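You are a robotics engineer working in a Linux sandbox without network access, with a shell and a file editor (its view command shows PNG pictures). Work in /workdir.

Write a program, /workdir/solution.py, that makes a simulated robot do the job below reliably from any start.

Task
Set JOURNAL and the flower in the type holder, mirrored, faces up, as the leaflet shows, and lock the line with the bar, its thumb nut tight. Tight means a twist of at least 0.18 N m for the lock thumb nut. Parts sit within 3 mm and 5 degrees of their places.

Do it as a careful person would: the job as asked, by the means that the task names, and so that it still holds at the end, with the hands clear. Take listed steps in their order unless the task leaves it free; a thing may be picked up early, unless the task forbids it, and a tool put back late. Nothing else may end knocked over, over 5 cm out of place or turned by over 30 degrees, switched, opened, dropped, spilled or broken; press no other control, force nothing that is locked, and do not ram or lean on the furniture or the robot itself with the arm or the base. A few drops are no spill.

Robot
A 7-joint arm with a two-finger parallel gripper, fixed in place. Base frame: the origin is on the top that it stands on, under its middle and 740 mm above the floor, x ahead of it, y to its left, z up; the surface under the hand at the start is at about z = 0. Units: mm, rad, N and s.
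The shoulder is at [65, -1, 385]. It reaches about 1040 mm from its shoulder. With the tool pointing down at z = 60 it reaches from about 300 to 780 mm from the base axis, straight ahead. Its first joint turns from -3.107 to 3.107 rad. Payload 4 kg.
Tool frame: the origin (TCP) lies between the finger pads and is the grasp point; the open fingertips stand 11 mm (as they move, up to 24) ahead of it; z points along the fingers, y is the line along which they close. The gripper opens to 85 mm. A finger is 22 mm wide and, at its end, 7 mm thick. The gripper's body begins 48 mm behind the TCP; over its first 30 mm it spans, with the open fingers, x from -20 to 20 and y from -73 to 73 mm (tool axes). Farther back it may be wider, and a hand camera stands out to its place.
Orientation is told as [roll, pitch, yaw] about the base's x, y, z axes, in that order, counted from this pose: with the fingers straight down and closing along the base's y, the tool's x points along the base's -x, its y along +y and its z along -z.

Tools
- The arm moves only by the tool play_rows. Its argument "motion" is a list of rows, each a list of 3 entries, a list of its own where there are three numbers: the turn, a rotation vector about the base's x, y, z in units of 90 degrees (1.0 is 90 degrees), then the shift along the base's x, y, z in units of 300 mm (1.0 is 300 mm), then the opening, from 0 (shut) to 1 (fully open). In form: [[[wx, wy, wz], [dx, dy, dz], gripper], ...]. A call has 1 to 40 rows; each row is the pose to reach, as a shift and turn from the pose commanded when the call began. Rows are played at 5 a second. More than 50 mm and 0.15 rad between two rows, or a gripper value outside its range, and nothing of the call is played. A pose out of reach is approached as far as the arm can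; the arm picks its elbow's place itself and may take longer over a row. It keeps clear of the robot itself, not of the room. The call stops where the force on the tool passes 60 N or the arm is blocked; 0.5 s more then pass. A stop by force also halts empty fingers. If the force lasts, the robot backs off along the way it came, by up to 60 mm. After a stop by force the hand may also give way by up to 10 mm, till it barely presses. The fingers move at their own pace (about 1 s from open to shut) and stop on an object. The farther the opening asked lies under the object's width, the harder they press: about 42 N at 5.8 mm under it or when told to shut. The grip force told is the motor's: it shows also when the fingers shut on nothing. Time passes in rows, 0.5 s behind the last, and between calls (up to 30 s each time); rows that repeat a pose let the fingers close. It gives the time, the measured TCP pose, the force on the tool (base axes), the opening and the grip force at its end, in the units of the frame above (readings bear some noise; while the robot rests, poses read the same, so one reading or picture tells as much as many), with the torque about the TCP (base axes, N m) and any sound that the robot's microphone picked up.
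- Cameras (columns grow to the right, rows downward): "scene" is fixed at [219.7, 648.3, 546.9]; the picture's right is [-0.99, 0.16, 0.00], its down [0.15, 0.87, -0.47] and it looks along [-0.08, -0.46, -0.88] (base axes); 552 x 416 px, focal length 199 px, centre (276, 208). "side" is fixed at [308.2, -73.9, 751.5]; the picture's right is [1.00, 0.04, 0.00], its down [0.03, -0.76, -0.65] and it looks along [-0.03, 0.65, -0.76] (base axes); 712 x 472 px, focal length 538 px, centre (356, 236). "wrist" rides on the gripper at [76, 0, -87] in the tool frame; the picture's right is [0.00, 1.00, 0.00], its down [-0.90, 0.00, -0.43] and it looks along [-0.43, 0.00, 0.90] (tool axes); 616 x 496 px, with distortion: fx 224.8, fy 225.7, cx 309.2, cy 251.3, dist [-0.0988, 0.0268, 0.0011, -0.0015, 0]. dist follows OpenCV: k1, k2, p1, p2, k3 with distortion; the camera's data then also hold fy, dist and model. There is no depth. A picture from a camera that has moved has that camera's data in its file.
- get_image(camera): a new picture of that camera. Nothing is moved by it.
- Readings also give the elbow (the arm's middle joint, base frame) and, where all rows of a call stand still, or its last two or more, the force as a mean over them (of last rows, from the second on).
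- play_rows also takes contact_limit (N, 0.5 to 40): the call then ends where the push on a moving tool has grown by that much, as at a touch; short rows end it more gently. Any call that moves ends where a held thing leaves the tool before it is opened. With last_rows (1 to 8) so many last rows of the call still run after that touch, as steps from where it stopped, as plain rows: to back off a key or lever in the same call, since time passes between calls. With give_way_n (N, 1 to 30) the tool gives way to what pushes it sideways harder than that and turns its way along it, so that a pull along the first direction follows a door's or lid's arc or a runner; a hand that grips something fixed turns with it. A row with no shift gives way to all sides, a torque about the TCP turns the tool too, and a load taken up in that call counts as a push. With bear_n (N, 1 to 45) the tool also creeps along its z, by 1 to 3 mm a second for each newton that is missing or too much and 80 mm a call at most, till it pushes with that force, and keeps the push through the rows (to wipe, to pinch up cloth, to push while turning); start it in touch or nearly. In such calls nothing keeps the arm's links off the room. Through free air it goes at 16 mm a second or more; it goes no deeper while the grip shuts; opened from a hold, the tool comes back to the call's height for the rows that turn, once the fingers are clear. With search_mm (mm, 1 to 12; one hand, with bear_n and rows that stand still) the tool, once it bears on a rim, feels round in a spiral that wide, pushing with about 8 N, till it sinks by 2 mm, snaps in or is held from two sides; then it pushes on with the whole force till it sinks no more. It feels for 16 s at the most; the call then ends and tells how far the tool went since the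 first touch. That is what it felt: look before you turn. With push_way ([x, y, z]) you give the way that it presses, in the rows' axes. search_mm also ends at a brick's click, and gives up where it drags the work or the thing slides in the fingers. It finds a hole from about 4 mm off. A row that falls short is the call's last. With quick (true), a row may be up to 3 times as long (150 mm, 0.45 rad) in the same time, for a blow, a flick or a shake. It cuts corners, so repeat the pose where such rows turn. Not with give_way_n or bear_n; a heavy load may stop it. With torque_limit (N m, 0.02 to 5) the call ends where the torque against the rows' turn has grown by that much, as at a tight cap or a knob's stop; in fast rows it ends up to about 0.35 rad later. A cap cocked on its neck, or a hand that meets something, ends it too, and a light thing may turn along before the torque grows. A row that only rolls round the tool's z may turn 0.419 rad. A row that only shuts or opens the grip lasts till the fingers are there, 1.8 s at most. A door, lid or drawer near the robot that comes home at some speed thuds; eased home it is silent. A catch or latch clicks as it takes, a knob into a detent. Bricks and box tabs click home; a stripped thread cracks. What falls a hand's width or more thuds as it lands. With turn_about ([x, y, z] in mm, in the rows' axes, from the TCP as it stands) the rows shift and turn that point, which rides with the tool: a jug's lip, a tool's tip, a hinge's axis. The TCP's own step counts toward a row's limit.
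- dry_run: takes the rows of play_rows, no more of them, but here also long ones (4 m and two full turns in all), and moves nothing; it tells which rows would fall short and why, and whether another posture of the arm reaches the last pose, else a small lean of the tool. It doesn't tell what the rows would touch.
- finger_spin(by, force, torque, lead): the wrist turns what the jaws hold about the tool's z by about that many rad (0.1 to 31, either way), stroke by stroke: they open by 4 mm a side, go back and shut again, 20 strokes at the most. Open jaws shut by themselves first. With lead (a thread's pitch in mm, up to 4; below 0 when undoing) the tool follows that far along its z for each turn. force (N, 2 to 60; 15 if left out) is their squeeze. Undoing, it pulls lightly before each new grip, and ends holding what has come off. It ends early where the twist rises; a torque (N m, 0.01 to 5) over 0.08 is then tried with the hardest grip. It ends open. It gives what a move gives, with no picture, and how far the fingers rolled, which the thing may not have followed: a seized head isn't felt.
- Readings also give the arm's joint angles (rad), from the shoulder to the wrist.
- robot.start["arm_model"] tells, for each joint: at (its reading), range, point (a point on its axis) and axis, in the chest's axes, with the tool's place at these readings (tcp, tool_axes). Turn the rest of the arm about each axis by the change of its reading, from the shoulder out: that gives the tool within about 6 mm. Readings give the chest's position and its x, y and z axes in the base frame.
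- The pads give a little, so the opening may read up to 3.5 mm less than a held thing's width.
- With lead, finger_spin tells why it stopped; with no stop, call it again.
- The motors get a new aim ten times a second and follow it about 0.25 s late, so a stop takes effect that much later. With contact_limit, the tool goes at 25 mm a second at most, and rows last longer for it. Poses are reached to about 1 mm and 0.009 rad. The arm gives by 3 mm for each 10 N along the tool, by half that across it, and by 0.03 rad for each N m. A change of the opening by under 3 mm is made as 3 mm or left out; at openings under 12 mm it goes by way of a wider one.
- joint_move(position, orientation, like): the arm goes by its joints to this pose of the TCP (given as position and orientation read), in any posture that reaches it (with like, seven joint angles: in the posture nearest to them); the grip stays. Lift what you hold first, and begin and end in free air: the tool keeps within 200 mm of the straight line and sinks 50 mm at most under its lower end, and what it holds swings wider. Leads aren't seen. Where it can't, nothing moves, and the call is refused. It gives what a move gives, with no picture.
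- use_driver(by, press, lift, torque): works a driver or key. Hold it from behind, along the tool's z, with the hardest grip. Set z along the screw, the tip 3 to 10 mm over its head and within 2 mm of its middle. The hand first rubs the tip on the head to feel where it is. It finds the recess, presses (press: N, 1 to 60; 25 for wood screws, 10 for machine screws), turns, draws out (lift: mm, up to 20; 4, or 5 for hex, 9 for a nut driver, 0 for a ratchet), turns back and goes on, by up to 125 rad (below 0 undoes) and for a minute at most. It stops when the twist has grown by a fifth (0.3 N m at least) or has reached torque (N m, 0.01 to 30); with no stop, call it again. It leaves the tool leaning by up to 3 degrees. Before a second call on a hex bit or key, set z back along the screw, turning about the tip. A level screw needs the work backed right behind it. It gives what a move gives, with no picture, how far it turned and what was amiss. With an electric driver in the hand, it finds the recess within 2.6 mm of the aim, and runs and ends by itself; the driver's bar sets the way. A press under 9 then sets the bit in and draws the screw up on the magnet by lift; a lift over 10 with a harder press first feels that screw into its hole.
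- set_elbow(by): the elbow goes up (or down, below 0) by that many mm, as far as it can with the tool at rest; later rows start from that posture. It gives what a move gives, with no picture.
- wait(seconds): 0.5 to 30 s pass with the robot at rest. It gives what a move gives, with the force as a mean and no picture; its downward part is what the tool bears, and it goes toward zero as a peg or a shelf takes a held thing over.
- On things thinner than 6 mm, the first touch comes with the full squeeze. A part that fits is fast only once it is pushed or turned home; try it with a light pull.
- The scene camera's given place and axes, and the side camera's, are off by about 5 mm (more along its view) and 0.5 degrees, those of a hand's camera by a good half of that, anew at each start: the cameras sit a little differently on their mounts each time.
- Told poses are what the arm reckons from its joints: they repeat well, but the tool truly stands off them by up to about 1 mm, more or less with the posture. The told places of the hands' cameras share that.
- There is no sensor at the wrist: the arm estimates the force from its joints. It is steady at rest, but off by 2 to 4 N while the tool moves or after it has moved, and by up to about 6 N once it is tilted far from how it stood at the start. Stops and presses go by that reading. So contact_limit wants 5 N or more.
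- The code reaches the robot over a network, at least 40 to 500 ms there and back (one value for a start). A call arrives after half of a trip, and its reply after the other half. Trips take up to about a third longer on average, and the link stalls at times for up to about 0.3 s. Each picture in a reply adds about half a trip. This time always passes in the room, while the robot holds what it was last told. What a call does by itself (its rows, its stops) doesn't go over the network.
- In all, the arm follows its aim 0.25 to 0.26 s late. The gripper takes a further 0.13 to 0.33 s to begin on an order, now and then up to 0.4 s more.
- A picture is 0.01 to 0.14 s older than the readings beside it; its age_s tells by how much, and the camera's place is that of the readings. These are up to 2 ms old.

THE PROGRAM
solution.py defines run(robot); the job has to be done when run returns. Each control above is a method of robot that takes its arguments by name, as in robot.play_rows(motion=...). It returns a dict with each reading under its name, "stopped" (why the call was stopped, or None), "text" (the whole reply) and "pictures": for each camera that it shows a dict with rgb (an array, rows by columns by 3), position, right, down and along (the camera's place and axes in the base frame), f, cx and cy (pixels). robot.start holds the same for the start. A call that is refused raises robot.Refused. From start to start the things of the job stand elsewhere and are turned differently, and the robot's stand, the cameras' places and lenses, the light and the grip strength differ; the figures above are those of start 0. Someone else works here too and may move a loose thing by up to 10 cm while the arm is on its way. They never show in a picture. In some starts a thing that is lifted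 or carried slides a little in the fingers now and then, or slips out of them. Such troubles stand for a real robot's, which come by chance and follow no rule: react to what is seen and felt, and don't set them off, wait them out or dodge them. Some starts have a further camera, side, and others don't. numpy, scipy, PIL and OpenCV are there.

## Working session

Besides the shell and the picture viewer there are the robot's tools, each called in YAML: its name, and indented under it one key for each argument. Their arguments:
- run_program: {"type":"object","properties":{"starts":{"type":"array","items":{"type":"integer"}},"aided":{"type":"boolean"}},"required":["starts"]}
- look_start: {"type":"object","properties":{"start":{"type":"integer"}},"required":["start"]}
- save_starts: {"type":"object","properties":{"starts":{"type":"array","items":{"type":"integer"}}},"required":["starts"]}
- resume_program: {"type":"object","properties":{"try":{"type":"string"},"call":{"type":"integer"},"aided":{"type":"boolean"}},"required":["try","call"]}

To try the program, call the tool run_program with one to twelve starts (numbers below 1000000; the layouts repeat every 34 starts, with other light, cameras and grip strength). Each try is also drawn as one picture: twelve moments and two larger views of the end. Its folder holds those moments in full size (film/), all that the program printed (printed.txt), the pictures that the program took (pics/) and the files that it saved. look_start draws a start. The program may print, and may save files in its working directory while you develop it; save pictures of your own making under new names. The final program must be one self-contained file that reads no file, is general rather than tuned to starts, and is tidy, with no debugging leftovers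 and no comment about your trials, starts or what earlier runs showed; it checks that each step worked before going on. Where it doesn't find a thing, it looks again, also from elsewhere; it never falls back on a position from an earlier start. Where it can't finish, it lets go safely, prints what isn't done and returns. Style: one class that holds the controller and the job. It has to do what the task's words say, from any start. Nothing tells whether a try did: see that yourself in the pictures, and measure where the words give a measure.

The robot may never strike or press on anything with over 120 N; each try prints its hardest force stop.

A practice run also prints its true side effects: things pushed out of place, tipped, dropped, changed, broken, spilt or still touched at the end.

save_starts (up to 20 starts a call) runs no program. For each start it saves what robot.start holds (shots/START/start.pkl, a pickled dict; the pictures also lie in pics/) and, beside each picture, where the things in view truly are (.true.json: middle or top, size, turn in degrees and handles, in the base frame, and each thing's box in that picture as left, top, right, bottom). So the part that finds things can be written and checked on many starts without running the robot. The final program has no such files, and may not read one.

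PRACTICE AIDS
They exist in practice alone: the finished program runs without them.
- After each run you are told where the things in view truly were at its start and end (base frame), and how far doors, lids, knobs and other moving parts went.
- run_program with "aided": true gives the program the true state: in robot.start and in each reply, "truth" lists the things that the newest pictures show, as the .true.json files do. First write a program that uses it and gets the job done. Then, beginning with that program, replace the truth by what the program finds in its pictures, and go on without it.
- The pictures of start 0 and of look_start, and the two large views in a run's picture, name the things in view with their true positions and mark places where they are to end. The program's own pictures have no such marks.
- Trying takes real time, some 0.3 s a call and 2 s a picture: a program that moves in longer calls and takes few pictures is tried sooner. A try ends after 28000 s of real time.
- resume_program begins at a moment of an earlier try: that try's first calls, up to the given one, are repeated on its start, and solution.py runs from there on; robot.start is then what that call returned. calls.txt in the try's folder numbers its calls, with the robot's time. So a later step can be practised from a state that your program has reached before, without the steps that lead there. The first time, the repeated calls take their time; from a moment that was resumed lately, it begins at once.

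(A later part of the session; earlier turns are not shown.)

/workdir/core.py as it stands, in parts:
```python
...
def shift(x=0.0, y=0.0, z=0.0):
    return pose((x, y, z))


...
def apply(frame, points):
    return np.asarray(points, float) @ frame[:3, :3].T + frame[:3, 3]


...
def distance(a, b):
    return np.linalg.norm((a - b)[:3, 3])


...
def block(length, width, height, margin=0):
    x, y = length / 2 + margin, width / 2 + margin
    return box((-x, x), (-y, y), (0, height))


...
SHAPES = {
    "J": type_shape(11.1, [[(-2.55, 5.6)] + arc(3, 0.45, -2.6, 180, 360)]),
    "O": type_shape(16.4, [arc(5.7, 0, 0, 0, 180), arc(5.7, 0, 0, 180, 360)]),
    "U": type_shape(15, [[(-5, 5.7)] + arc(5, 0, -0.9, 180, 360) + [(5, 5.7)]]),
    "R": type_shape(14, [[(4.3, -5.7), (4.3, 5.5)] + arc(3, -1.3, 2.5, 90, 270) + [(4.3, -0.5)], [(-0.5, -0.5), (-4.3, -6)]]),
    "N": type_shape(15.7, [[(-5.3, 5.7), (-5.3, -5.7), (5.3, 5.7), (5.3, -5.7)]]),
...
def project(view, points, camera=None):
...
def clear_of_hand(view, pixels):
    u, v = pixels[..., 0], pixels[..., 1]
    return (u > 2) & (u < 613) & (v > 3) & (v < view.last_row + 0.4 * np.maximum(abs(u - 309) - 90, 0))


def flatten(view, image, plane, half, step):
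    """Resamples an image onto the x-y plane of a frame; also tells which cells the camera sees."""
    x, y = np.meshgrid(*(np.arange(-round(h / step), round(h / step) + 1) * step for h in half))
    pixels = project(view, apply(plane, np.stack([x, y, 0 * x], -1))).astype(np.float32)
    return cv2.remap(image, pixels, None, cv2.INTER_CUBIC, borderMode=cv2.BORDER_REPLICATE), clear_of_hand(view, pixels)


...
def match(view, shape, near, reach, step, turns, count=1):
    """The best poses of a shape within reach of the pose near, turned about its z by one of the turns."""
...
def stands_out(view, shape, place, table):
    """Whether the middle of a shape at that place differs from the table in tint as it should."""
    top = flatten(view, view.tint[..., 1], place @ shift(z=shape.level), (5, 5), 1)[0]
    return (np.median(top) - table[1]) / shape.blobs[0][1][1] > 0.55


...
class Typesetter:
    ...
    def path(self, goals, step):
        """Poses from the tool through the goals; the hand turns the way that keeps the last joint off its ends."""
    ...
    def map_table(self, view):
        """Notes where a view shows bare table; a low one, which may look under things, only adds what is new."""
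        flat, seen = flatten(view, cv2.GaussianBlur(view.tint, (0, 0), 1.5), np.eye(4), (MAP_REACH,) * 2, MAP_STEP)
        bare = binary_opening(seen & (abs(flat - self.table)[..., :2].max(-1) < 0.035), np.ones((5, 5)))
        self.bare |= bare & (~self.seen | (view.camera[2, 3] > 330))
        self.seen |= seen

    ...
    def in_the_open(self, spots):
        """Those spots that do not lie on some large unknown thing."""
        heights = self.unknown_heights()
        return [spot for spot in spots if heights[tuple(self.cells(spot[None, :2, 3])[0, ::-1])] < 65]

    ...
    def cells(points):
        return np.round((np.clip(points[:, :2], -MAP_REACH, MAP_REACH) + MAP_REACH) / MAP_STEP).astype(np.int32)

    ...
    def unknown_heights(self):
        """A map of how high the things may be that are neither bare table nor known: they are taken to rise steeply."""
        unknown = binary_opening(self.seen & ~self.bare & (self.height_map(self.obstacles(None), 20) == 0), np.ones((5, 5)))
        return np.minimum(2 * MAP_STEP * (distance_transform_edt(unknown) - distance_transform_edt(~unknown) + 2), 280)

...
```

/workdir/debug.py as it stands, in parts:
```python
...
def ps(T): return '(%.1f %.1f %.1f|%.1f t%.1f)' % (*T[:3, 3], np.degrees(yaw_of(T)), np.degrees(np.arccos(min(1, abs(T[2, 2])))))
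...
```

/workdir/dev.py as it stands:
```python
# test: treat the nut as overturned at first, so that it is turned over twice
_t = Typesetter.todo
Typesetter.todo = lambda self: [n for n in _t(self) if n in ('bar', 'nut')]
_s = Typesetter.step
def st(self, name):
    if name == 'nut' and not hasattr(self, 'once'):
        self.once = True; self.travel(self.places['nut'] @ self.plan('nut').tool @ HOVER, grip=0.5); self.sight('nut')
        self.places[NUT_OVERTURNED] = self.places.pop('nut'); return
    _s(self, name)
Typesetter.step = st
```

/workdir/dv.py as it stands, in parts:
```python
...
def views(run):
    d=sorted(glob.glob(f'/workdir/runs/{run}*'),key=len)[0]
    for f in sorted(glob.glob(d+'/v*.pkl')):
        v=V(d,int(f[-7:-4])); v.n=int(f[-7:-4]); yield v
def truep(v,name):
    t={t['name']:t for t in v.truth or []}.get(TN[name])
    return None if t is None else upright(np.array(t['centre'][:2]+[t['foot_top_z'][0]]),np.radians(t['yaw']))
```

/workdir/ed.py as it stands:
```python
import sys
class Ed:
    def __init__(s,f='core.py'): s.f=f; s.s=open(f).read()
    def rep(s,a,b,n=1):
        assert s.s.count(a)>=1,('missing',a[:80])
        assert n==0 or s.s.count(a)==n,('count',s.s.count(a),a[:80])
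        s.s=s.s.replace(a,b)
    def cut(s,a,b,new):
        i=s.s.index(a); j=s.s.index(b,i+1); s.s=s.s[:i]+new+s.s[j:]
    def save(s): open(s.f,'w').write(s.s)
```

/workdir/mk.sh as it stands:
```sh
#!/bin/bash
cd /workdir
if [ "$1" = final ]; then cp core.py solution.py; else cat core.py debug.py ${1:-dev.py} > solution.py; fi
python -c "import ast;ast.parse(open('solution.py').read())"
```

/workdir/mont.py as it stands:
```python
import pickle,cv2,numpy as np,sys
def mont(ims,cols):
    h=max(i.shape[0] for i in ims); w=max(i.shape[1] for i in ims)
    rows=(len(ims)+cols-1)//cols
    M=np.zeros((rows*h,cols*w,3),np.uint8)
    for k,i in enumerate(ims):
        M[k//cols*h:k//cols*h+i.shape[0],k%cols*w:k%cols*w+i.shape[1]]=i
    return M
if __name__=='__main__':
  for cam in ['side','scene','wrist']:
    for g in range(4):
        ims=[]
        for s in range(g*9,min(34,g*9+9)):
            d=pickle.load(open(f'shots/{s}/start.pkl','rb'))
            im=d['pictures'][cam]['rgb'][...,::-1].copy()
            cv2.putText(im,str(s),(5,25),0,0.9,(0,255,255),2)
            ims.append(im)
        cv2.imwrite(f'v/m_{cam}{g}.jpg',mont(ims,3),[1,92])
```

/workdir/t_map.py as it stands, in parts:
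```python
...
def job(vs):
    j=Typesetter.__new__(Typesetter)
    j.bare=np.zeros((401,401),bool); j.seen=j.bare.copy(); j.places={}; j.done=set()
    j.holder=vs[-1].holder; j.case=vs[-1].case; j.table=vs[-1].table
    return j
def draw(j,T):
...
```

```bash
cd /workdir && cat > t_a.py <<'E'
from t_map import *
vs=list(views('023_start127')); j=job(vs); T={}
for v in vs[::-1]: T.update({t['name']:t for t in v.truth})
ov=[v for v in vs if v.who=='measure_holder'][-5]
ov.camera=ov.told@vs[-1].mount_error
j.map_table(ov); ims=[]
nut=np.array([[241,343,6.]])
for v in vs:
    if v.who=='search':
        j.map_table(v)
        u=project(v,nut); ok=clear_of_hand(v,u)[0]
        c=j.cells(nut)[0]
        s=match(v,SHAPES['nut'],shift(241,343),10,1.5,[0])[0]
        print(v.n,ps(v.tool),u.round(),ok,j.unknown_heights()[c[1],c[0]],'%.2f'%s.score,stands_out(v,SHAPES['nut'],s.pose,j.table))
        if ok and len(ims)<3: ims.append(v.rgb[:330,:,::-1])
ims.append(draw(j,T.values()))
cv2.imwrite('v/a.png',mont(ims,2))
E
python t_a.py
```

```text
9 (239.2 220.5 179.9 | 51.1 t0.4) [[238. 125.]] True -100.41594578792296 0.95 False
14 (413.2 189.2 180.3 | 28.3 t0.4) [[156. 266.]] True -100.41594578792296 0.92 False
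15 (293.3 125.6 180.0 | 28.3 t0.0) [[125. 166.]] True -100.41594578792296 0.83 False
16 (277.0 72.7 182.5 | 18.2 t5.6) [[ 78. 158.]] True -100.41594578792296 0.86 True
17 (539.0 71.1 179.4 | 8.4 t0.3) [[136. 351.]] False -100.41594578792296 -1.00 False
18 (600.4 194.6 180.0 | 19.7 t0.2) [[168. 365.]] False -100.41594578792296 -1.00 False
19 (236.3 188.4 181.4 | 47.0 t2.8) [[208.  93.]] True -100.41594578792296 0.93 False
20 (314.6 36.5 179.7 | 8.1 t0.1) [[ 79. 235.]] True -100.41594578792296 0.83 False
21 (504.4 38.8 179.8 | 5.0 t0.2) [[126. 344.]] False -100.41594578792296 -1.00 False
22 (448.7 172.3 180.1 | 97.0 t0.2) [[104.   2.]] False -100.41594578792296 -1.00 False
23 (328.1 108.0 179.9 | 97.0 t0.1) [[236. -89.]] False -100.41594578792296 -1.00 False
24 (293.5 70.0 183.4 | 87.0 t8.6) [[ 177. -328.]] False -100.41594578792296 -1.00 False
25 (565.8 42.2 179.7 | 77.3 t0.0) [[-183.  -68.]] False -100.41594578792296 -1.00 False
26 (268.7 175.4 179.7 | 115.7 t0.2) [[359.  49.]] True -100.41594578792296 0.93 False
27 (340.2 7.6 179.9 | 76.9 t0.2) [[  35. -265.]] False -100.41594578792296 -1.00 False
28 (528.6 8.8 179.6 | 73.7 t0.2) [[-174.  -93.]] False -100.41594578792296 -1.00 False
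29 (417.3 229.4 180.1 | -40.4 t0.1) [[326. 337.]] False -100.41594578792296 -1.00 False
30 (297.0 165.1 180.3 | -40.4 t0.1) [[245. 312.]] False -100.41594578792296 -1.00 False
31 (288.2 82.8 183.4 | -50.8 t8.5) [[237. 318.]] False -100.41594578792296 -1.00 False
33 (556.3 106.1 179.2 | -60.1 t0.1) [[386. 391.]] False -100.41594578792296 -1.00 False
34 (220.6 219.9 180.4 | -21.8 t0.1) [[214. 232.]] True -100.41594578792296 0.91 False
35 (330.9 72.3 180.6 | -60.5 t0.2) [[278. 366.]] False -100.41594578792296 -1.00 False
36 (523.3 73.3 179.5 | -63.5 t0.2) [[375. 393.]] False -100.41594578792296 -1.00 False
```

View /workdir/v/a.png

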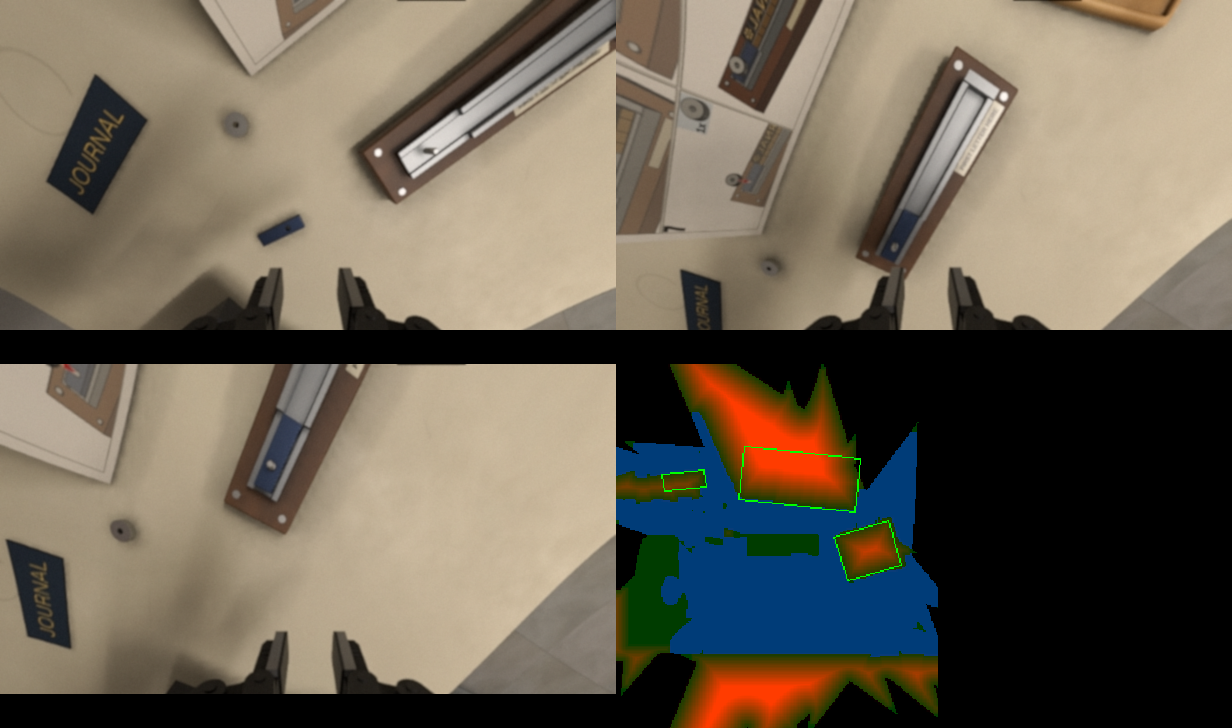

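```bash
cd /workdir && cat > t_a.py <<'E'
from dv import *
import os
rows=[]
for d in sorted(glob.glob('runs/01[5-9]*')+glob.glob('runs/02*')):
    out={'nut':[], 'bar':[]}
    for v in views(os.path.basename(d)):
        if getattr(v,'table',None) is None or v.camera[2,3]<170: continue
        for n in out:
            p=truep(v,n)
            if p is None or abs(p[2,3])>2 or distance(p,v.camera)>420: continue
            if not clear_of_hand(v,project(v,apply(p,block(30,30,12)))).all(): continue
            s=match(v,SHAPES[n],p,6,1.5,[0])[0]
            top = flatten(v, v.tint[..., 1], s.pose @ shift(z=SHAPES[n].level), (5, 5), 1)[0]
            out[n].append((s.score,(np.median(top)-v.table[1])/SHAPES[n].blobs[0][1][1]))
    print(d[5:],v.table if hasattr(v,'table') else '',*[ '%s n%d score %.2f..%.2f tint %.2f..%.2f'%(n,len(o),*np.percentile(np.array(o)[:,0],[10,90]),*np.percentile(np.array(o)[:,1],[10,90])) for n,o in out.items() if o])
E
python t_a.py
```

```text
015_start0 [0.   0.12 0.74] nut n11 score 0.18..0.93 tint 0.48..0.75 bar n13 score 0.61..0.97 tint 0.32..0.99
015_start1 [0.05 0.14 0.77] nut n22 score 0.05..0.86 tint 0.06..0.62 bar n18 score 0.65..0.94 tint 0.85..0.94
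015_start14 [0.01 0.12 0.79] nut n25 score 0.84..0.88 tint 0.65..0.83 bar n2 score 0.98..0.98 tint 0.95..0.99
015_start2 [0.04 0.12 0.78] nut n18 score 0.52..0.91 tint 0.57..0.68 bar n17 score 0.43..0.91 tint 0.05..0.94
015_start26 [0.06 0.17 0.77] nut n26 score 0.12..0.87 tint 0.37..0.45 bar n17 score 0.03..0.94 tint -0.01..0.92
015_start28 [0.04 0.15 0.76] nut n3 score 0.90..0.92 tint 0.74..0.80 bar n8 score 0.54..0.93 tint 0.17..0.90
016_start3 [0.05 0.1  0.75] nut n70 score 0.13..0.33 tint 0.41..0.91 bar n65 score 0.66..0.93 tint 0.86..0.91
016_start4 [0.08 0.12 0.76] nut n45 score 0.89..0.94 tint 0.58..0.64 bar n22 score 0.07..0.93 tint 0.09..0.88
016_start5 [0.05 0.11 0.75] nut n111 score 0.19..0.61 tint 0.43..0.65
016_start6 [0.02 0.06 0.76] nut n71 score 0.76..0.80 tint 0.55..0.63 bar n4 score 0.88..0.92 tint 0.80..0.85
017_start3 [0.05 0.1  0.75] nut n47 score 0.14..0.87 tint 0.37..0.48 bar n23 score 0.57..0.94 tint 0.79..0.93
017_start4 [0.08 0.12 0.76] nut n11 score 0.23..0.92 tint 0.50..0.72 bar n12 score 0.39..0.93 tint 0.29..0.95
017_start6 [0.02 0.06 0.76] nut n3 score 0.78..0.82 tint 0.62..0.68 bar n11 score 0.88..0.92 tint 0.79..0.87
018_start0 [0.   0.12 0.74] nut n18 score 0.12..0.87 tint 0.40..0.75 bar n17 score 0.55..0.94 tint 0.25..0.95
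018_start16 [0.1  0.18 0.8 ] nut n42 score 0.64..0.72 tint 0.60..0.62 bar n25 score 0.52..0.96 tint 0.39..0.98
018_start28 [0.04 0.15 0.76] nut n2 score 0.27..0.85 tint 0.76..0.84 bar n26 score 0.51..0.93 tint 0.18..0.89
018_start31 [0.18 0.18 0.78] nut n30 score 0.45..0.91 tint 0.58..1.61 bar n25 score 0.18..0.96 tint 0.09..0.95
018_start7 [0.11 0.12 0.78] nut n27 score 0.45..0.91 tint 0.59..0.73 bar n10 score 0.32..0.96 tint 0.04..0.96
018_start8 [0.01 0.07 0.77] nut n24 score 0.73..0.92 tint 0.58..0.64 bar n25 score 0.87..0.95 tint 0.82..0.88
019_start16 [0.1  0.18 0.8 ] nut n3 score 0.91..0.95 tint 0.64..0.68 bar n1 score 0.96..0.96 tint 1.01..1.01
019_start31 [0.18 0.18 0.78] nut n6 score 0.16..0.91 tint 0.65..1.39 bar n2 score 0.95..0.95 tint 0.93..0.93
020_start111 [-0.02  0.06  0.79] nut n27 score 0.78..0.92 tint 0.61..0.70 bar n37 score 0.71..0.95 tint 0.77..0.97
020_start112 [0.03 0.11 0.76] nut n26 score 0.84..0.93 tint 0.44..0.62 bar n14 score 0.25..0.96 tint 0.04..0.96
020_start113 [0.09 0.14 0.81] nut n19 score 0.08..0.90 tint 0.27..0.70 bar n32 score 0.79..0.97 tint 0.86..1.00
020_start114 [0.03 0.16 0.77] nut n19 score 0.10..0.58 tint 0.14..0.72 bar n21 score 0.07..0.87 tint 0.11..0.93
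020_start115 [0.09 0.15 0.75] nut n16 score 0.08..0.94 tint 0.30..0.77 bar n17 score -0.04..0.92 tint 0.13..0.92
020_start117 [0.04 0.17 0.79] nut n22 score 0.84..0.91 tint 0.42..0.47 bar n22 score 0.67..0.93 tint 0.80..0.88
020_start119 [-0.    0.13  0.76] nut n31 score 0.38..0.93 tint 0.40..0.59 bar n17 score 0.49..0.96 tint 0.06..0.95
020_start120 [0.02 0.11 0.76] nut n17 score -0.05..0.93 tint 0.29..0.77 bar n22 score 0.91..0.95 tint 0.76..0.90
020_start121 [0.04 0.18 0.76] nut n22 score 0.24..0.88 tint 0.47..0.68 bar n12 score 0.16..0.97 tint 0.08..0.97
020_start122 [0.09 0.15 0.77] nut n25 score 0.56..0.91 tint 0.60..0.68 bar n37 score 0.72..0.93 tint 0.80..0.90
020_start123 [-0.01  0.13  0.76] nut n8 score 0.12..0.95 tint 0.28..0.72 bar n18 score 0.14..0.70 tint 0.09..0.84
020_start124 [0.03 0.14 0.76] nut n25 score 0.82..0.91 tint 0.64..0.81 bar n18 score 0.41..0.93 tint 0.20..0.95
021_start125 [0.01 0.08 0.77] nut n135 score 0.73..0.94 tint 0.59..0.76 bar n105 score 0.37..0.95 tint 0.60..0.93
021_start126 [0.02 0.09 0.76] nut n49 score 0.39..0.95 tint 0.43..0.72 bar n36 score 0.38..0.95 tint 0.23..0.97
021_start127 [0.09 0.16 0.78] nut n26 score 0.16..0.94 tint 0.20..0.73 bar n23 score 0.09..0.92 tint 0.01..0.88
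021_start129 [0.03 0.15 0.74] nut n37 score 0.13..0.89 tint 0.42..0.59 bar n32 score 0.21..0.96 tint 0.13..0.98
022_start127 [0.09 0.16 0.78] nut n10 score 0.78..0.94 tint 0.31..0.76 bar n5 score 0.92..0.97 tint 0.90..0.98
022_start8 [0.01 0.07 0.77] nut n4 score 0.71..0.90 tint 0.52..0.75 bar n2 score 0.97..0.97 tint 0.96..0.98
023_start127 [0.09 0.16 0.78] nut n12 score 0.84..0.93 tint 0.33..0.54 bar n6 score 0.91..0.97 tint 0.93..0.97
023_start8 [0.01 0.07 0.77] nut n19 score 0.86..0.94 tint 0.59..0.81 bar n2 score 0.97..0.98 tint 0.96..0.98
```

```bash
cd /workdir && python - <<'E'
from ed import Ed
e=Ed()
e.rep('''def stands_out(view, shape, place, table):
    """Whether the middle of a shape at that place differs from the table in tint as it should."""
    top = flatten(view, view.tint[..., 1], place @ shift(z=shape.level), (5, 5), 1)[0]
    return (np.median(top) - table[1]) / shape.blobs[0][1][1] > 0.55
''','''def stands_out(view, name, place, table):
    """Whether the middle of a part at that place differs from the table in tint as it should; the nut mirrors the room."""
    top = flatten(view, view.tint[..., 1], place @ shift(z=SHAPES[name].level), (5, 5), 1)[0]
    return (np.median(top) - table[1]) / SHAPES[name].blobs[0][1][1] > (0.2 if "nut" in name else 0.55)
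''')
e.rep("stands_out(view, SHAPES[name], f.pose, self.table)","stands_out(view, name, f.pose, self.table)")
e.rep("            if found.score > 0.82:\n","            if found.score > 0.82 and self.in_the_open([found.pose]):\n")
e.save()
E
cp dev.py dev_overturn.py; : > dev.py; ./mk.sh
```

```text
(no output)
```

run_program:
  starts: [130,131,132,133,134,135,136,137,138,139,140,141]

```text
start 130: the program ran to its end; ended at 733 s after 267 calls; force stops 0; side effects: none; picture: runs/024_start130/film.png
truly, at the start (base frame, mm): letter j type middle [765.0, 368.0, 17.0], turned -1.0 degrees; letter o type middle [718.0, 321.0, 17.0], turned -1.0 degrees; letter u type middle [671.0, 274.0, 17.0], turned -1.0 degrees; letter r type middle [764.0, 320.0, 17.0], turned -1.0 degrees; letter n type middle [672.0, 322.0, 17.0], turned -1.0 degrees; letter a type middle [627.0, 370.0, 17.0], turned -1.0 degrees; letter l type middle [626.0, 322.0, 17.0], turned -1.0 degrees; flower type middle [717.0, 273.0, 17.0], turned -1.0 degrees; lock bar middle [446.0, 381.0, 5.0], turned -39.0 degrees; lock thumb nut middle [160.0, 99.0, 6.0], turned -90.0 degrees
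truly, at the end (base frame, mm): letter j type middle [532.0, 256.0, 52.0], turned 0.0 degrees; letter o type middle [518.0, 257.0, 52.0], turned 0.0 degrees; letter u type middle [503.0, 256.0, 52.0], turned 0.0 degrees; letter r type middle [488.0, 256.0, 52.0], turned 0.0 degrees; letter n type middle [473.0, 256.0, 52.0], turned 0.0 degrees; letter a type middle [456.0, 256.0, 52.0], turned 0.0 degrees; letter l type middle [441.0, 256.0, 52.0], turned 0.0 degrees; flower type middle [426.0, 256.0, 52.0], turned 0.0 degrees; lock bar middle [385.0, 256.0, 44.0], turned 0.0 degrees; lock thumb nut middle [375.0, 256.0, 55.0], turned -146.0 degrees; letter t type middle [625.0, 274.0, 17.0], turned -1.0 degrees; leaflet middle [433.0, 553.0, 133.0], turned -5.0 degrees; letter d type middle [673.0, 370.0, 17.0], turned -1.0 degrees; type case middle [695.0, 321.0, 6.0], turned -1.0 degrees; letter e type middle [719.0, 369.0, 17.0], turned -1.0 degrees; foil proof board middle [90.0, 486.0, 2.0], turned 6.0 degrees

start 131: the program ran to its end; ended at 518 s after 226 calls; force stops 0; side effects: none; picture: runs/024_start131/film.png
truly, at the start (base frame, mm): letter j type middle [744.0, 244.0, 17.0], turned 13.0 degrees; letter o type middle [711.0, 187.0, 17.0], turned 13.0 degrees; letter u type middle [677.0, 130.0, 17.0], turned 13.0 degrees; letter r type middle [755.0, 198.0, 17.0], turned 13.0 degrees; letter n type middle [666.0, 177.0, 17.0], turned 13.0 degrees; letter a type middle [610.0, 213.0, 17.0], turned 13.0 degrees; letter l type middle [621.0, 166.0, 17.0], turned 13.0 degrees; flower type middle [722.0, 141.0, 17.0], turned 13.0 degrees; lock bar middle [367.0, 307.0, 5.0], turned 161.0 degrees; lock thumb nut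 middle [447.0, 110.0, 6.0], turned 26.0 degrees; letter t type middle [632.0, 120.0, 17.0], turned 13.0 degrees; type case middle [688.0, 182.0, 6.0], turned 13.0 degrees; letter d type middle [655.0, 223.0, 17.0], turned 13.0 degrees; letter e type middle [700.0, 234.0, 17.0], turned 13.0 degrees
truly, at the end (base frame, mm): letter j type middle [482.0, 207.0, 52.0], turned 0.0 degrees; letter o type middle [468.0, 207.0, 52.0], turned 0.0 degrees; letter u type middle [453.0, 207.0, 52.0], turned 0.0 degrees; letter r type middle [438.0, 207.0, 52.0], turned 0.0 degrees; letter n type middle [423.0, 207.0, 52.0], turned 0.0 degrees; letter a type middle [406.0, 206.0, 52.0], turned 0.0 degrees; letter l type middle [391.0, 207.0, 52.0], turned 0.0 degrees; flower type middle [376.0, 207.0, 52.0], turned 0.0 degrees; lock bar middle [335.0, 206.0, 44.0], turned 0.0 degrees; lock thumb nut middle [325.0, 206.0, 55.0], turned -6.0 degrees; leaflet middle [349.0, 543.0, 133.0], turned 0.0 degrees; letter t type middle [632.0, 120.0, 17.0], turned 13.0 degrees; letter d type middle [655.0, 223.0, 17.0], turned 13.0 degrees; type case middle [688.0, 182.0, 6.0], turned 13.0 degrees; foil proof board middle [40.0, 436.0, 2.0], turned 6.0 degrees; letter e type middle [700.0, 234.0, 17.0], turned 13.0 degrees

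start 132: the program ran to its end; ended at 486 s after 202 calls; force stops 0; side effects: none; picture: runs/024_start132/film.png
truly, at the start (base frame, mm): letter j type middle [709.0, 204.0, 17.0], turned -4.0 degrees; letter o type middle [659.0, 160.0, 17.0], turned -4.0 degrees; letter u type middle [610.0, 116.0, 17.0], turned -4.0 degrees; letter r type middle [705.0, 156.0, 17.0], turned -4.0 degrees; letter n type middle [614.0, 163.0, 17.0], turned -4.0 degrees; letter a type middle [571.0, 215.0, 17.0], turned -4.0 degrees; letter l type middle [568.0, 167.0, 17.0], turned -4.0 degrees; flower type middle [656.0, 112.0, 17.0], turned -4.0 degrees; lock bar middle [227.0, 408.0, 5.0], turned 116.0 degrees; lock thumb nut middle [264.0, 300.0, 6.0], turned 84.0 degrees; letter t type middle [564.0, 119.0, 17.0], turned -4.0 degrees; letter d type middle [617.0, 211.0, 17.0], turned -4.0 degrees; type case middle [636.0, 162.0, 6.0], turned -4.0 degrees; letter e type middle [663.0, 208.0, 17.0], turned -4.0 degrees; leaflet middle [505.0, 503.0, 133.0], turned -6.0 degrees
truly, at the end (base frame, mm): letter j type middle [482.0, 206.0, 52.0], turned 0.0 degrees; letter o type middle [468.0, 206.0, 52.0], turned 0.0 degrees; letter u type middle [452.0, 206.0, 52.0], turned 0.0 degrees; letter r type middle [438.0, 206.0, 52.0], turned 0.0 degrees; letter n type middle [423.0, 206.0, 52.0], turned 0.0 degrees; letter a type middle [406.0, 206.0, 52.0], turned 0.0 degrees; letter l type middle [391.0, 206.0, 52.0], turned 0.0 degrees; flower type middle [376.0, 206.0, 52.0], turned 0.0 degrees; lock bar middle [334.0, 206.0, 44.0], turned 0.0 degrees; lock thumb nut middle [325.0, 206.0, 55.0], turned 4.0 degrees; letter t type middle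 [564.0, 119.0, 17.0], turned -4.0 degrees; letter d type middle [617.0, 211.0, 17.0], turned -4.0 degrees; leaflet middle [505.0, 503.0, 133.0], turned -6.0 degrees; type case middle [636.0, 162.0, 6.0], turned -4.0 degrees; letter e type middle [663.0, 208.0, 17.0], turned -4.0 degrees; foil proof board middle [40.0, 436.0, 2.0], turned 6.0 degrees

start 133: the program ran to its end; ended at 767 s after 522 calls; force stops 0; side effects: none; picture: runs/024_start133/film.png
truly, at the start (base frame, mm): letter j type middle [684.0, 262.0, 17.0], turned 6.0 degrees; letter o type middle [643.0, 210.0, 17.0], turned 6.0 degrees; letter u type middle [602.0, 157.0, 17.0], turned 6.0 degrees; letter r type middle [689.0, 214.0, 17.0], turned 6.0 degrees; letter n type middle [598.0, 205.0, 17.0], turned 6.0 degrees; letter a type middle [547.0, 248.0, 17.0], turned 6.0 degrees; letter l type middle [552.0, 200.0, 17.0], turned 6.0 degrees; flower type middle [648.0, 162.0, 17.0], turned 6.0 degrees; lock bar middle [240.0, 256.0, 5.0], turned -67.0 degrees; lock thumb nut middle [189.0, 143.0, 6.0], turned 103.0 degrees; letter t type middle [557.0, 153.0, 17.0], turned 6.0 degrees; letter d type middle [593.0, 253.0, 17.0], turned 6.0 degrees; type case middle [620.0, 207.0, 6.0], turned 6.0 degrees; letter e type middle [639.0, 257.0, 17.0], turned 6.0 degrees; leaflet middle [362.0, 480.0, 133.0], turned 5.0 degrees
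truly, at the end (base frame, mm): letter j type middle [431.0, 156.0, 52.0], turned 1.0 degrees; letter o type middle [416.0, 156.0, 52.0], turned 0.0 degrees; letter u type middle [400.0, 156.0, 52.0], turned 0.0 degrees; letter r type middle [385.0, 156.0, 52.0], turned 0.0 degrees; letter n type middle [371.0, 156.0, 52.0], turned 0.0 degrees; letter a type middle [354.0, 156.0, 52.0], turned 0.0 degrees; letter l type middle [339.0, 156.0, 52.0], turned 0.0 degrees; flower type middle [324.0, 156.0, 52.0], turned 0.0 degrees; lock bar middle [284.0, 156.0, 45.0], turned 0.0 degrees; lock thumb nut middle [353.0, 298.0, 13.0], turned 121.0 degrees; leaflet middle [362.0, 480.0, 133.0], turned 5.0 degrees; letter d type middle [593.0, 253.0, 17.0], turned 6.0 degrees; letter t type middle [557.0, 153.0, 17.0], turned 6.0 degrees; type case middle [620.0, 207.0, 6.0], turned 6.0 degrees; letter e type middle [639.0, 257.0, 17.0], turned 6.0 degrees
CRASH 5, in play
    self.reading = self.robot.play_rows(motion=self.rows(poses, self.grip), **options)
                   ~~~~~~~~~~~~~~~~~~~~^^^^^^^^^^^^^^^^^^^^^^^^^^^^^^^^^^^^^^^^^^^^^^^
  File "solution.py", line 1212, in g
    assert s.n < LIMIT, 'limit'
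           ^^^^^^^^^^^
AssertionError: limit

start 134: the program ran to its end; ended at 533 s after 209 calls; force stops 0; side effects: none; picture: runs/024_start134/film.png
truly, at the start (base frame, mm): letter j type middle [799.0, 190.0, 17.0], turned -32.0 degrees; letter o type middle [735.0, 174.0, 17.0], turned -32.0 degrees; letter u type middle [670.0, 158.0, 17.0], turned -32.0 degrees; letter r type middle [774.0, 149.0, 17.0], turned -32.0 degrees; letter n type middle [696.0, 198.0, 17.0], turned -32.0 degrees; letter a type middle [683.0, 263.0, 17.0], turned -32.0 degrees; letter l type middle [657.0, 223.0, 17.0], turned -32.0 degrees; flower type middle [709.0, 133.0, 17.0], turned -32.0 degrees; lock bar middle [309.0, 341.0, 5.0], turned -60.0 degrees; lock thumb nut middle [315.0, 133.0, 6.0], turned -39.0 degrees; letter t type middle [631.0, 182.0, 17.0], turned -32.0 degrees; type case middle [715.0, 186.0, 6.0], turned -32.0 degrees; letter d type middle [722.0, 239.0, 17.0], turned -32.0 degrees; letter e type middle [760.0, 214.0, 17.0], turned -32.0 degrees
truly, at the end (base frame, mm): letter j type middle [532.0, 207.0, 52.0], turned 0.0 degrees; letter o type middle [518.0, 207.0, 52.0], turned 0.0 degrees; letter u type middle [502.0, 207.0, 52.0], turned 0.0 degrees; letter r type middle [488.0, 207.0, 52.0], turned 0.0 degrees; letter n type middle [473.0, 207.0, 52.0], turned 0.0 degrees; letter a type middle [456.0, 207.0, 52.0], turned 0.0 degrees; letter l type middle [442.0, 206.0, 52.0], turned 0.0 degrees; flower type middle [426.0, 206.0, 52.0], turned 0.0 degrees; lock bar middle [384.0, 207.0, 44.0], turned 0.0 degrees; lock thumb nut middle [375.0, 206.0, 55.0], turned -150.0 degrees; letter t type middle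 [631.0, 182.0, 17.0], turned -32.0 degrees; leaflet middle [505.0, 501.0, 133.0], turned 2.0 degrees; letter d type middle [722.0, 239.0, 17.0], turned -32.0 degrees; type case middle [715.0, 186.0, 6.0], turned -32.0 degrees; foil proof board middle [90.0, 436.0, 2.0], turned 6.0 degrees; letter e type middle [760.0, 214.0, 17.0], turned -32.0 degrees

start 135: the program ran to its end; ended at 577 s after 258 calls; force stops 0; side effects: none; picture: runs/024_start135/film.png
truly, at the start (base frame, mm): letter j type middle [304.0, -750.0, 17.0], turned -94.0 degrees; letter o type middle [259.0, -701.0, 17.0], turned -94.0 degrees; letter u type middle [214.0, -653.0, 17.0], turned -94.0 degrees; letter r type middle [256.0, -747.0, 17.0], turned -94.0 degrees; letter n type middle [262.0, -656.0, 17.0], turned -94.0 degrees; letter a type middle [312.0, -613.0, 17.0], turned -94.0 degrees; letter l type middle [265.0, -610.0, 17.0], turned -94.0 degrees; flower type middle [211.0, -698.0, 17.0], turned -94.0 degrees; lock bar middle [157.0, -212.0, 5.0], turned 139.0 degrees; lock thumb nut middle [394.0, -344.0, 6.0], turned 78.0 degrees
truly, at the end (base frame, mm): letter j type middle [256.0, -482.0, 52.0], turned -90.0 degrees; letter o type middle [256.0, -468.0, 52.0], turned -90.0 degrees; letter u type middle [256.0, -453.0, 52.0], turned -90.0 degrees; letter r type middle [256.0, -438.0, 52.0], turned -90.0 degrees; letter n type middle [256.0, -423.0, 52.0], turned -90.0 degrees; letter a type middle [256.0, -406.0, 52.0], turned -90.0 degrees; letter l type middle [256.0, -391.0, 52.0], turned -90.0 degrees; flower type middle [256.0, -376.0, 52.0], turned -90.0 degrees; lock bar middle [256.0, -334.0, 44.0], turned -90.0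 degrees; lock thumb nut middle [256.0, -325.0, 55.0], turned 14.0 degrees; letter t type middle [217.0, -607.0, 17.0], turned -94.0 degrees; leaflet middle [568.0, -505.0, 133.0], turned -91.0 degrees; letter d type middle [310.0, -659.0, 17.0], turned -94.0 degrees; type case middle [260.0, -678.0, 6.0], turned -94.0 degrees; foil proof board middle [486.0, -40.0, 2.0], turned -84.0 degrees; letter e type middle [307.0, -704.0, 17.0], turned -94.0 degrees

start 136: the program ran to its end; ended at 855 s after 344 calls; force stops 0; side effects: none; picture: runs/024_start136/film.png
truly, at the start (base frame, mm): letter j type middle [385.0, 717.0, 17.0], turned 30.0 degrees; letter o type middle [369.0, 653.0, 17.0], turned 30.0 degrees; letter u type middle [353.0, 588.0, 17.0], turned 30.0 degrees; letter r type middle [409.0, 676.0, 17.0], turned 30.0 degrees; letter n type middle [329.0, 630.0, 17.0], turned 30.0 degrees; letter a type middle [265.0, 649.0, 17.0], turned 30.0 degrees; letter l type middle [289.0, 607.0, 17.0], turned 30.0 degrees; flower type middle [393.0, 611.0, 17.0], turned 30.0 degrees; lock bar middle [142.0, 234.0, 5.0], turned 85.0 degrees; lock thumb nut middle [75.0, 278.0, 6.0], turned 124.0 degrees; letter t type middle [313.0, 565.0, 17.0], turned 30.0 degrees
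truly, at the end (base frame, mm): letter j type middle [160.0, 522.0, 52.0], turned 45.0 degrees; letter o type middle [150.0, 513.0, 52.0], turned 45.0 degrees; letter u type middle [139.0, 501.0, 52.0], turned 45.0 degrees; letter r type middle [129.0, 491.0, 52.0], turned 45.0 degrees; letter n type middle [118.0, 480.0, 52.0], turned 45.0 degrees; letter a type middle [106.0, 469.0, 52.0], turned 45.0 degrees; letter l type middle [96.0, 458.0, 52.0], turned 45.0 degrees; flower type middle [85.0, 447.0, 52.0], turned 45.0 degrees; lock bar middle [56.0, 418.0, 45.0], turned 45.0 degrees; lock thumb nut middle [49.0, 411.0, 58.0], turned -110.0 degrees; leaflet middle [-15.0, 686.0, 133.0], turned 53.0 degrees; letter t type middle [313.0, 565.0, 17.0], turned 30.0 degrees; letter d type middle [305.0, 672.0, 17.0], turned 30.0 degrees; foil proof board middle [-315.0, 372.0, 2.0], turned 51.0 degrees; type case middle [349.0, 641.0, 6.0], turned 30.0 degrees
Stopped: the thumb nut does not go down tight.
Not in place: nut.

start 137: the program ran to its end; ended at 494 s after 222 calls; force stops 0; side effects: none; picture: runs/024_start137/film.png
truly, at the start (base frame, mm): letter j type middle [802.0, 202.0, 17.0], turned -30.0 degrees; letter o type middle [738.0, 184.0, 17.0], turned -30.0 degrees; letter u type middle [674.0, 166.0, 17.0], turned -30.0 degrees; letter r type middle [778.0, 161.0, 17.0], turned -30.0 degrees; letter n type middle [699.0, 207.0, 17.0], turned -30.0 degrees; letter a type middle [683.0, 272.0, 17.0], turned -30.0 degrees; letter l type middle [659.0, 231.0, 17.0], turned -30.0 degrees; flower type middle [714.0, 143.0, 17.0], turned -30.0 degrees; lock bar middle [263.0, 191.0, 5.0], turned 122.0 degrees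; lock thumb nut middle [291.0, 286.0, 6.0], turned -11.0 degrees; leaflet middle [459.0, 457.0, 133.0], turned -7.0 degrees; foil proof board middle [90.0, 436.0, 2.0], turned 6.0 degrees
truly, at the end (base frame, mm): letter j type middle [532.0, 206.0, 52.0], turned 0.0 degrees; letter o type middle [518.0, 206.0, 52.0], turned 0.0 degrees; letter u type middle [503.0, 206.0, 52.0], turned 0.0 degrees; letter r type middle [488.0, 207.0, 52.0], turned 0.0 degrees; letter n type middle [473.0, 206.0, 52.0], turned 0.0 degrees; letter a type middle [457.0, 206.0, 52.0], turned 0.0 degrees; letter l type middle [441.0, 206.0, 52.0], turned 0.0 degrees; flower type middle [425.0, 206.0, 52.0], turned 0.0 degrees; lock bar middle [385.0, 206.0, 44.0], turned 0.0 degrees; lock thumb nut middle [375.0, 206.0, 55.0], turned -75.0 degrees; leaflet middle [459.0, 457.0, 133.0], turned -7.0 degrees; letter t type middle [635.0, 189.0, 17.0], turned -30.0 degrees; letter d type middle [723.0, 249.0, 17.0], turned -30.0 degrees; type case middle [718.0, 196.0, 6.0], turned -30.0 degrees; foil proof board middle [90.0, 436.0, 2.0], turned 6.0 degrees; letter e type middle [763.0, 225.0, 17.0], turned -30.0 degrees

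start 138: the program ran to its end; ended at 595 s after 223 calls; force stops 0; side effects: none; picture: runs/024_start138/film.png
truly, at the start (base frame, mm): letter j type middle [767.0, 202.0, 17.0], turned -15.0 degrees; letter o type middle [710.0, 168.0, 17.0], turned -15.0 degrees; letter u type middle [653.0, 133.0, 17.0], turned -15.0 degrees; letter r type middle [755.0, 156.0, 17.0], turned -15.0 degrees; letter n type middle [666.0, 180.0, 17.0], turned -15.0 degrees; letter a type middle [634.0, 238.0, 17.0], turned -15.0 degrees; letter l type middle [621.0, 192.0, 17.0], turned -15.0 degrees; flower type middle [698.0, 122.0, 17.0], turned -15.0 degrees; lock bar middle [225.0, 294.0, 5.0], turned -67.0 degrees; lock thumb nut middle [253.0, 37.0, 6.0], turned 86.0 degrees; letter t type middle [609.0, 145.0, 17.0], turned -15.0 degrees; type case middle [688.0, 174.0, 6.0], turned -15.0 degrees; letter d type middle [678.0, 226.0, 17.0], turned -15.0 degrees; letter e type middle [723.0, 214.0, 17.0], turned -15.0 degrees
truly, at the end (base frame, mm): letter j type middle [482.0, 257.0, 52.0], turned 0.0 degrees; letter o type middle [468.0, 256.0, 52.0], turned 0.0 degrees; letter u type middle [452.0, 256.0, 52.0], turned 0.0 degrees; letter r type middle [438.0, 256.0, 52.0], turned 0.0 degrees; letter n type middle [423.0, 256.0, 52.0], turned 0.0 degrees; letter a type middle [406.0, 256.0, 52.0], turned 0.0 degrees; letter l type middle [391.0, 256.0, 52.0], turned 0.0 degrees; flower type middle [375.0, 256.0, 52.0], turned 0.0 degrees; lock bar middle [334.0, 256.0, 44.0], turned 0.0 degrees; lock thumb nut middle [325.0, 256.0, 55.0], turned -96.0 degrees; leaflet middle [499.0, 485.0, 133.0], turned 10.0 degrees; letter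 t type middle [609.0, 145.0, 17.0], turned -15.0 degrees; letter d type middle [678.0, 226.0, 17.0], turned -15.0 degrees; foil proof board middle [40.0, 486.0, 2.0], turned 6.0 degrees; type case middle [688.0, 174.0, 6.0], turned -15.0 degrees; letter e type middle [723.0, 214.0, 17.0], turned -15.0 degrees

start 139: the program ran to its end; ended at 551 s after 232 calls; force stops 0; side effects: none; picture: runs/024_start139/film.png
truly, at the start (base frame, mm): letter j type middle [816.0, 293.0, 17.0], turned -7.0 degrees; letter o type middle [764.0, 251.0, 17.0], turned -7.0 degrees; letter u type middle [712.0, 209.0, 17.0], turned -7.0 degrees; letter r type middle [810.0, 245.0, 17.0], turned -7.0 degrees; letter n type middle [718.0, 257.0, 17.0], turned -7.0 degrees; letter a type middle [679.0, 311.0, 17.0], turned -7.0 degrees; letter l type middle [673.0, 263.0, 17.0], turned -7.0 degrees; flower type middle [758.0, 204.0, 17.0], turned -7.0 degrees; lock bar middle [460.0, 86.0, 5.0], turned 35.0 degrees; lock thumb nut middle [519.0, 321.0, 6.0], turned -157.0 degrees; leaflet middle [466.0, 537.0, 133.0], turned 3.0 degrees; foil proof board middle [140.0, 486.0, 2.0], turned 6.0 degrees
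truly, at the end (base frame, mm): letter j type middle [582.0, 256.0, 52.0], turned 0.0 degrees; letter o type middle [568.0, 256.0, 52.0], turned 0.0 degrees; letter u type middle [553.0, 257.0, 52.0], turned 0.0 degrees; letter r type middle [538.0, 256.0, 52.0], turned 0.0 degrees; letter n type middle [523.0, 256.0, 52.0], turned 0.0 degrees; letter a type middle [506.0, 256.0, 52.0], turned 0.0 degrees; letter l type middle [491.0, 256.0, 52.0], turned 0.0 degrees; flower type middle [475.0, 256.0, 52.0], turned 0.0 degrees; lock bar middle [435.0, 256.0, 44.0], turned 0.0 degrees; lock thumb nut middle [425.0, 256.0, 55.0], turned 108.0 degrees; leaflet middle [466.0, 537.0, 133.0], turned 3.0 degrees; letter t type middle [667.0, 215.0, 17.0], turned -7.0 degrees; letter d type middle [724.0, 305.0, 17.0], turned -7.0 degrees; type case middle [741.0, 254.0, 6.0], turned -7.0 degrees; letter e type middle [770.0, 299.0, 17.0], turned -7.0 degrees; foil proof board middle [140.0, 486.0, 2.0], turned 6.0 degrees

start 140: the program ran to its end; ended at 642 s after 221 calls; force stops 0; side effects: none; picture: runs/024_start140/film.png
truly, at the start (base frame, mm): letter j type middle [711.0, 194.0, 17.0], turned -29.0 degrees; letter o type middle [648.0, 175.0, 17.0], turned -29.0 degrees; letter u type middle [584.0, 156.0, 17.0], turned -29.0 degrees; letter r type middle [688.0, 152.0, 17.0], turned -29.0 degrees; letter n type middle [608.0, 198.0, 17.0], turned -29.0 degrees; letter a type middle [591.0, 262.0, 17.0], turned -29.0 degrees; letter l type middle [568.0, 220.0, 17.0], turned -29.0 degrees; flower type middle [624.0, 133.0, 17.0], turned -29.0 degrees; lock bar middle [355.0, 157.0, 5.0], turned -17.0 degrees; lock thumb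 nut middle [303.0, 360.0, 6.0], turned 114.0 degrees; letter t type middle [544.0, 178.0, 17.0], turned -29.0 degrees; type case middle [628.0, 186.0, 6.0], turned -29.0 degrees; letter d type middle [631.0, 239.0, 17.0], turned -29.0 degrees; letter e type middle [671.0, 217.0, 17.0], turned -29.0 degrees
truly, at the end (base frame, mm): letter j type middle [482.0, 257.0, 52.0], turned 0.0 degrees; letter o type middle [468.0, 257.0, 52.0], turned 0.0 degrees; letter u type middle [452.0, 257.0, 52.0], turned 0.0 degrees; letter r type middle [438.0, 257.0, 52.0], turned 0.0 degrees; letter n type middle [423.0, 256.0, 52.0], turned 0.0 degrees; letter a type middle [406.0, 257.0, 52.0], turned 0.0 degrees; letter l type middle [391.0, 257.0, 52.0], turned 0.0 degrees; flower type middle [375.0, 257.0, 52.0], turned 0.0 degrees; lock bar middle [335.0, 257.0, 44.0], turned 0.0 degrees; lock thumb nut middle [325.0, 256.0, 55.0], turned 34.0 degrees; letter t type middle [544.0, 178.0, 17.0], turned -29.0 degrees; letter d type middle [631.0, 239.0, 17.0], turned -29.0 degrees; type case middle [628.0, 186.0, 6.0], turned -29.0 degrees; leaflet middle [457.0, 599.0, 133.0], turned -1.0 degrees; letter e type middle [671.0, 217.0, 17.0], turned -29.0 degrees; foil proof board middle [40.0, 486.0, 2.0], turned 6.0 degrees

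start 141: the program ran to its end; ended at 751 s after 227 calls; force stops 0; side effects: none; picture: runs/024_start141/film.png
truly, at the start (base frame, mm): letter j type middle [853.0, 188.0, 17.0], turned -29.0 degrees; letter o type middle [789.0, 169.0, 17.0], turned -29.0 degrees; letter u type middle [726.0, 149.0, 17.0], turned -29.0 degrees; letter r type middle [830.0, 146.0, 17.0], turned -29.0 degrees; letter n type middle [749.0, 191.0, 17.0], turned -29.0 degrees; letter a type middle [732.0, 255.0, 17.0], turned -29.0 degrees; letter l type middle [709.0, 213.0, 17.0], turned -29.0 degrees; flower type middle [766.0, 127.0, 17.0], turned -29.0 degrees; lock bar middle [239.0, 218.0, 5.0], turned -116.0 degrees; lock thumb nut middle [427.0, 273.0, 6.0], turned -16.0 degrees; letter t type middle [686.0, 171.0, 17.0], turned -29.0 degrees
truly, at the end (base frame, mm): letter j type middle [582.0, 206.0, 52.0], turned 0.0 degrees; letter o type middle [569.0, 206.0, 52.0], turned 0.0 degrees; letter u type middle [552.0, 206.0, 52.0], turned 0.0 degrees; letter r type middle [538.0, 206.0, 52.0], turned 0.0 degrees; letter n type middle [523.0, 206.0, 52.0], turned 0.0 degrees; letter a type middle [506.0, 206.0, 52.0], turned 0.0 degrees; letter l type middle [491.0, 206.0, 52.0], turned 0.0 degrees; flower type middle [475.0, 206.0, 52.0], turned 0.0 degrees; lock bar middle [434.0, 206.0, 44.0], turned 0.0 degrees; lock thumb nut middle [425.0, 206.0, 55.0], turned -101.0 degrees; leaflet middle [541.0, 474.0, 133.0], turned -14.0 degrees; letter t type middle [686.0, 171.0, 17.0], turned -29.0 degrees; letter d type middle [772.0, 233.0, 17.0], turned -29.0 degrees; type case middle [769.0, 180.0, 6.0], turned -29.0 degrees; foil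 proof board middle [140.0, 436.0, 2.0], turned 6.0 degrees; letter e type middle [813.0, 211.0, 17.0], turned -29.0 degrees
```

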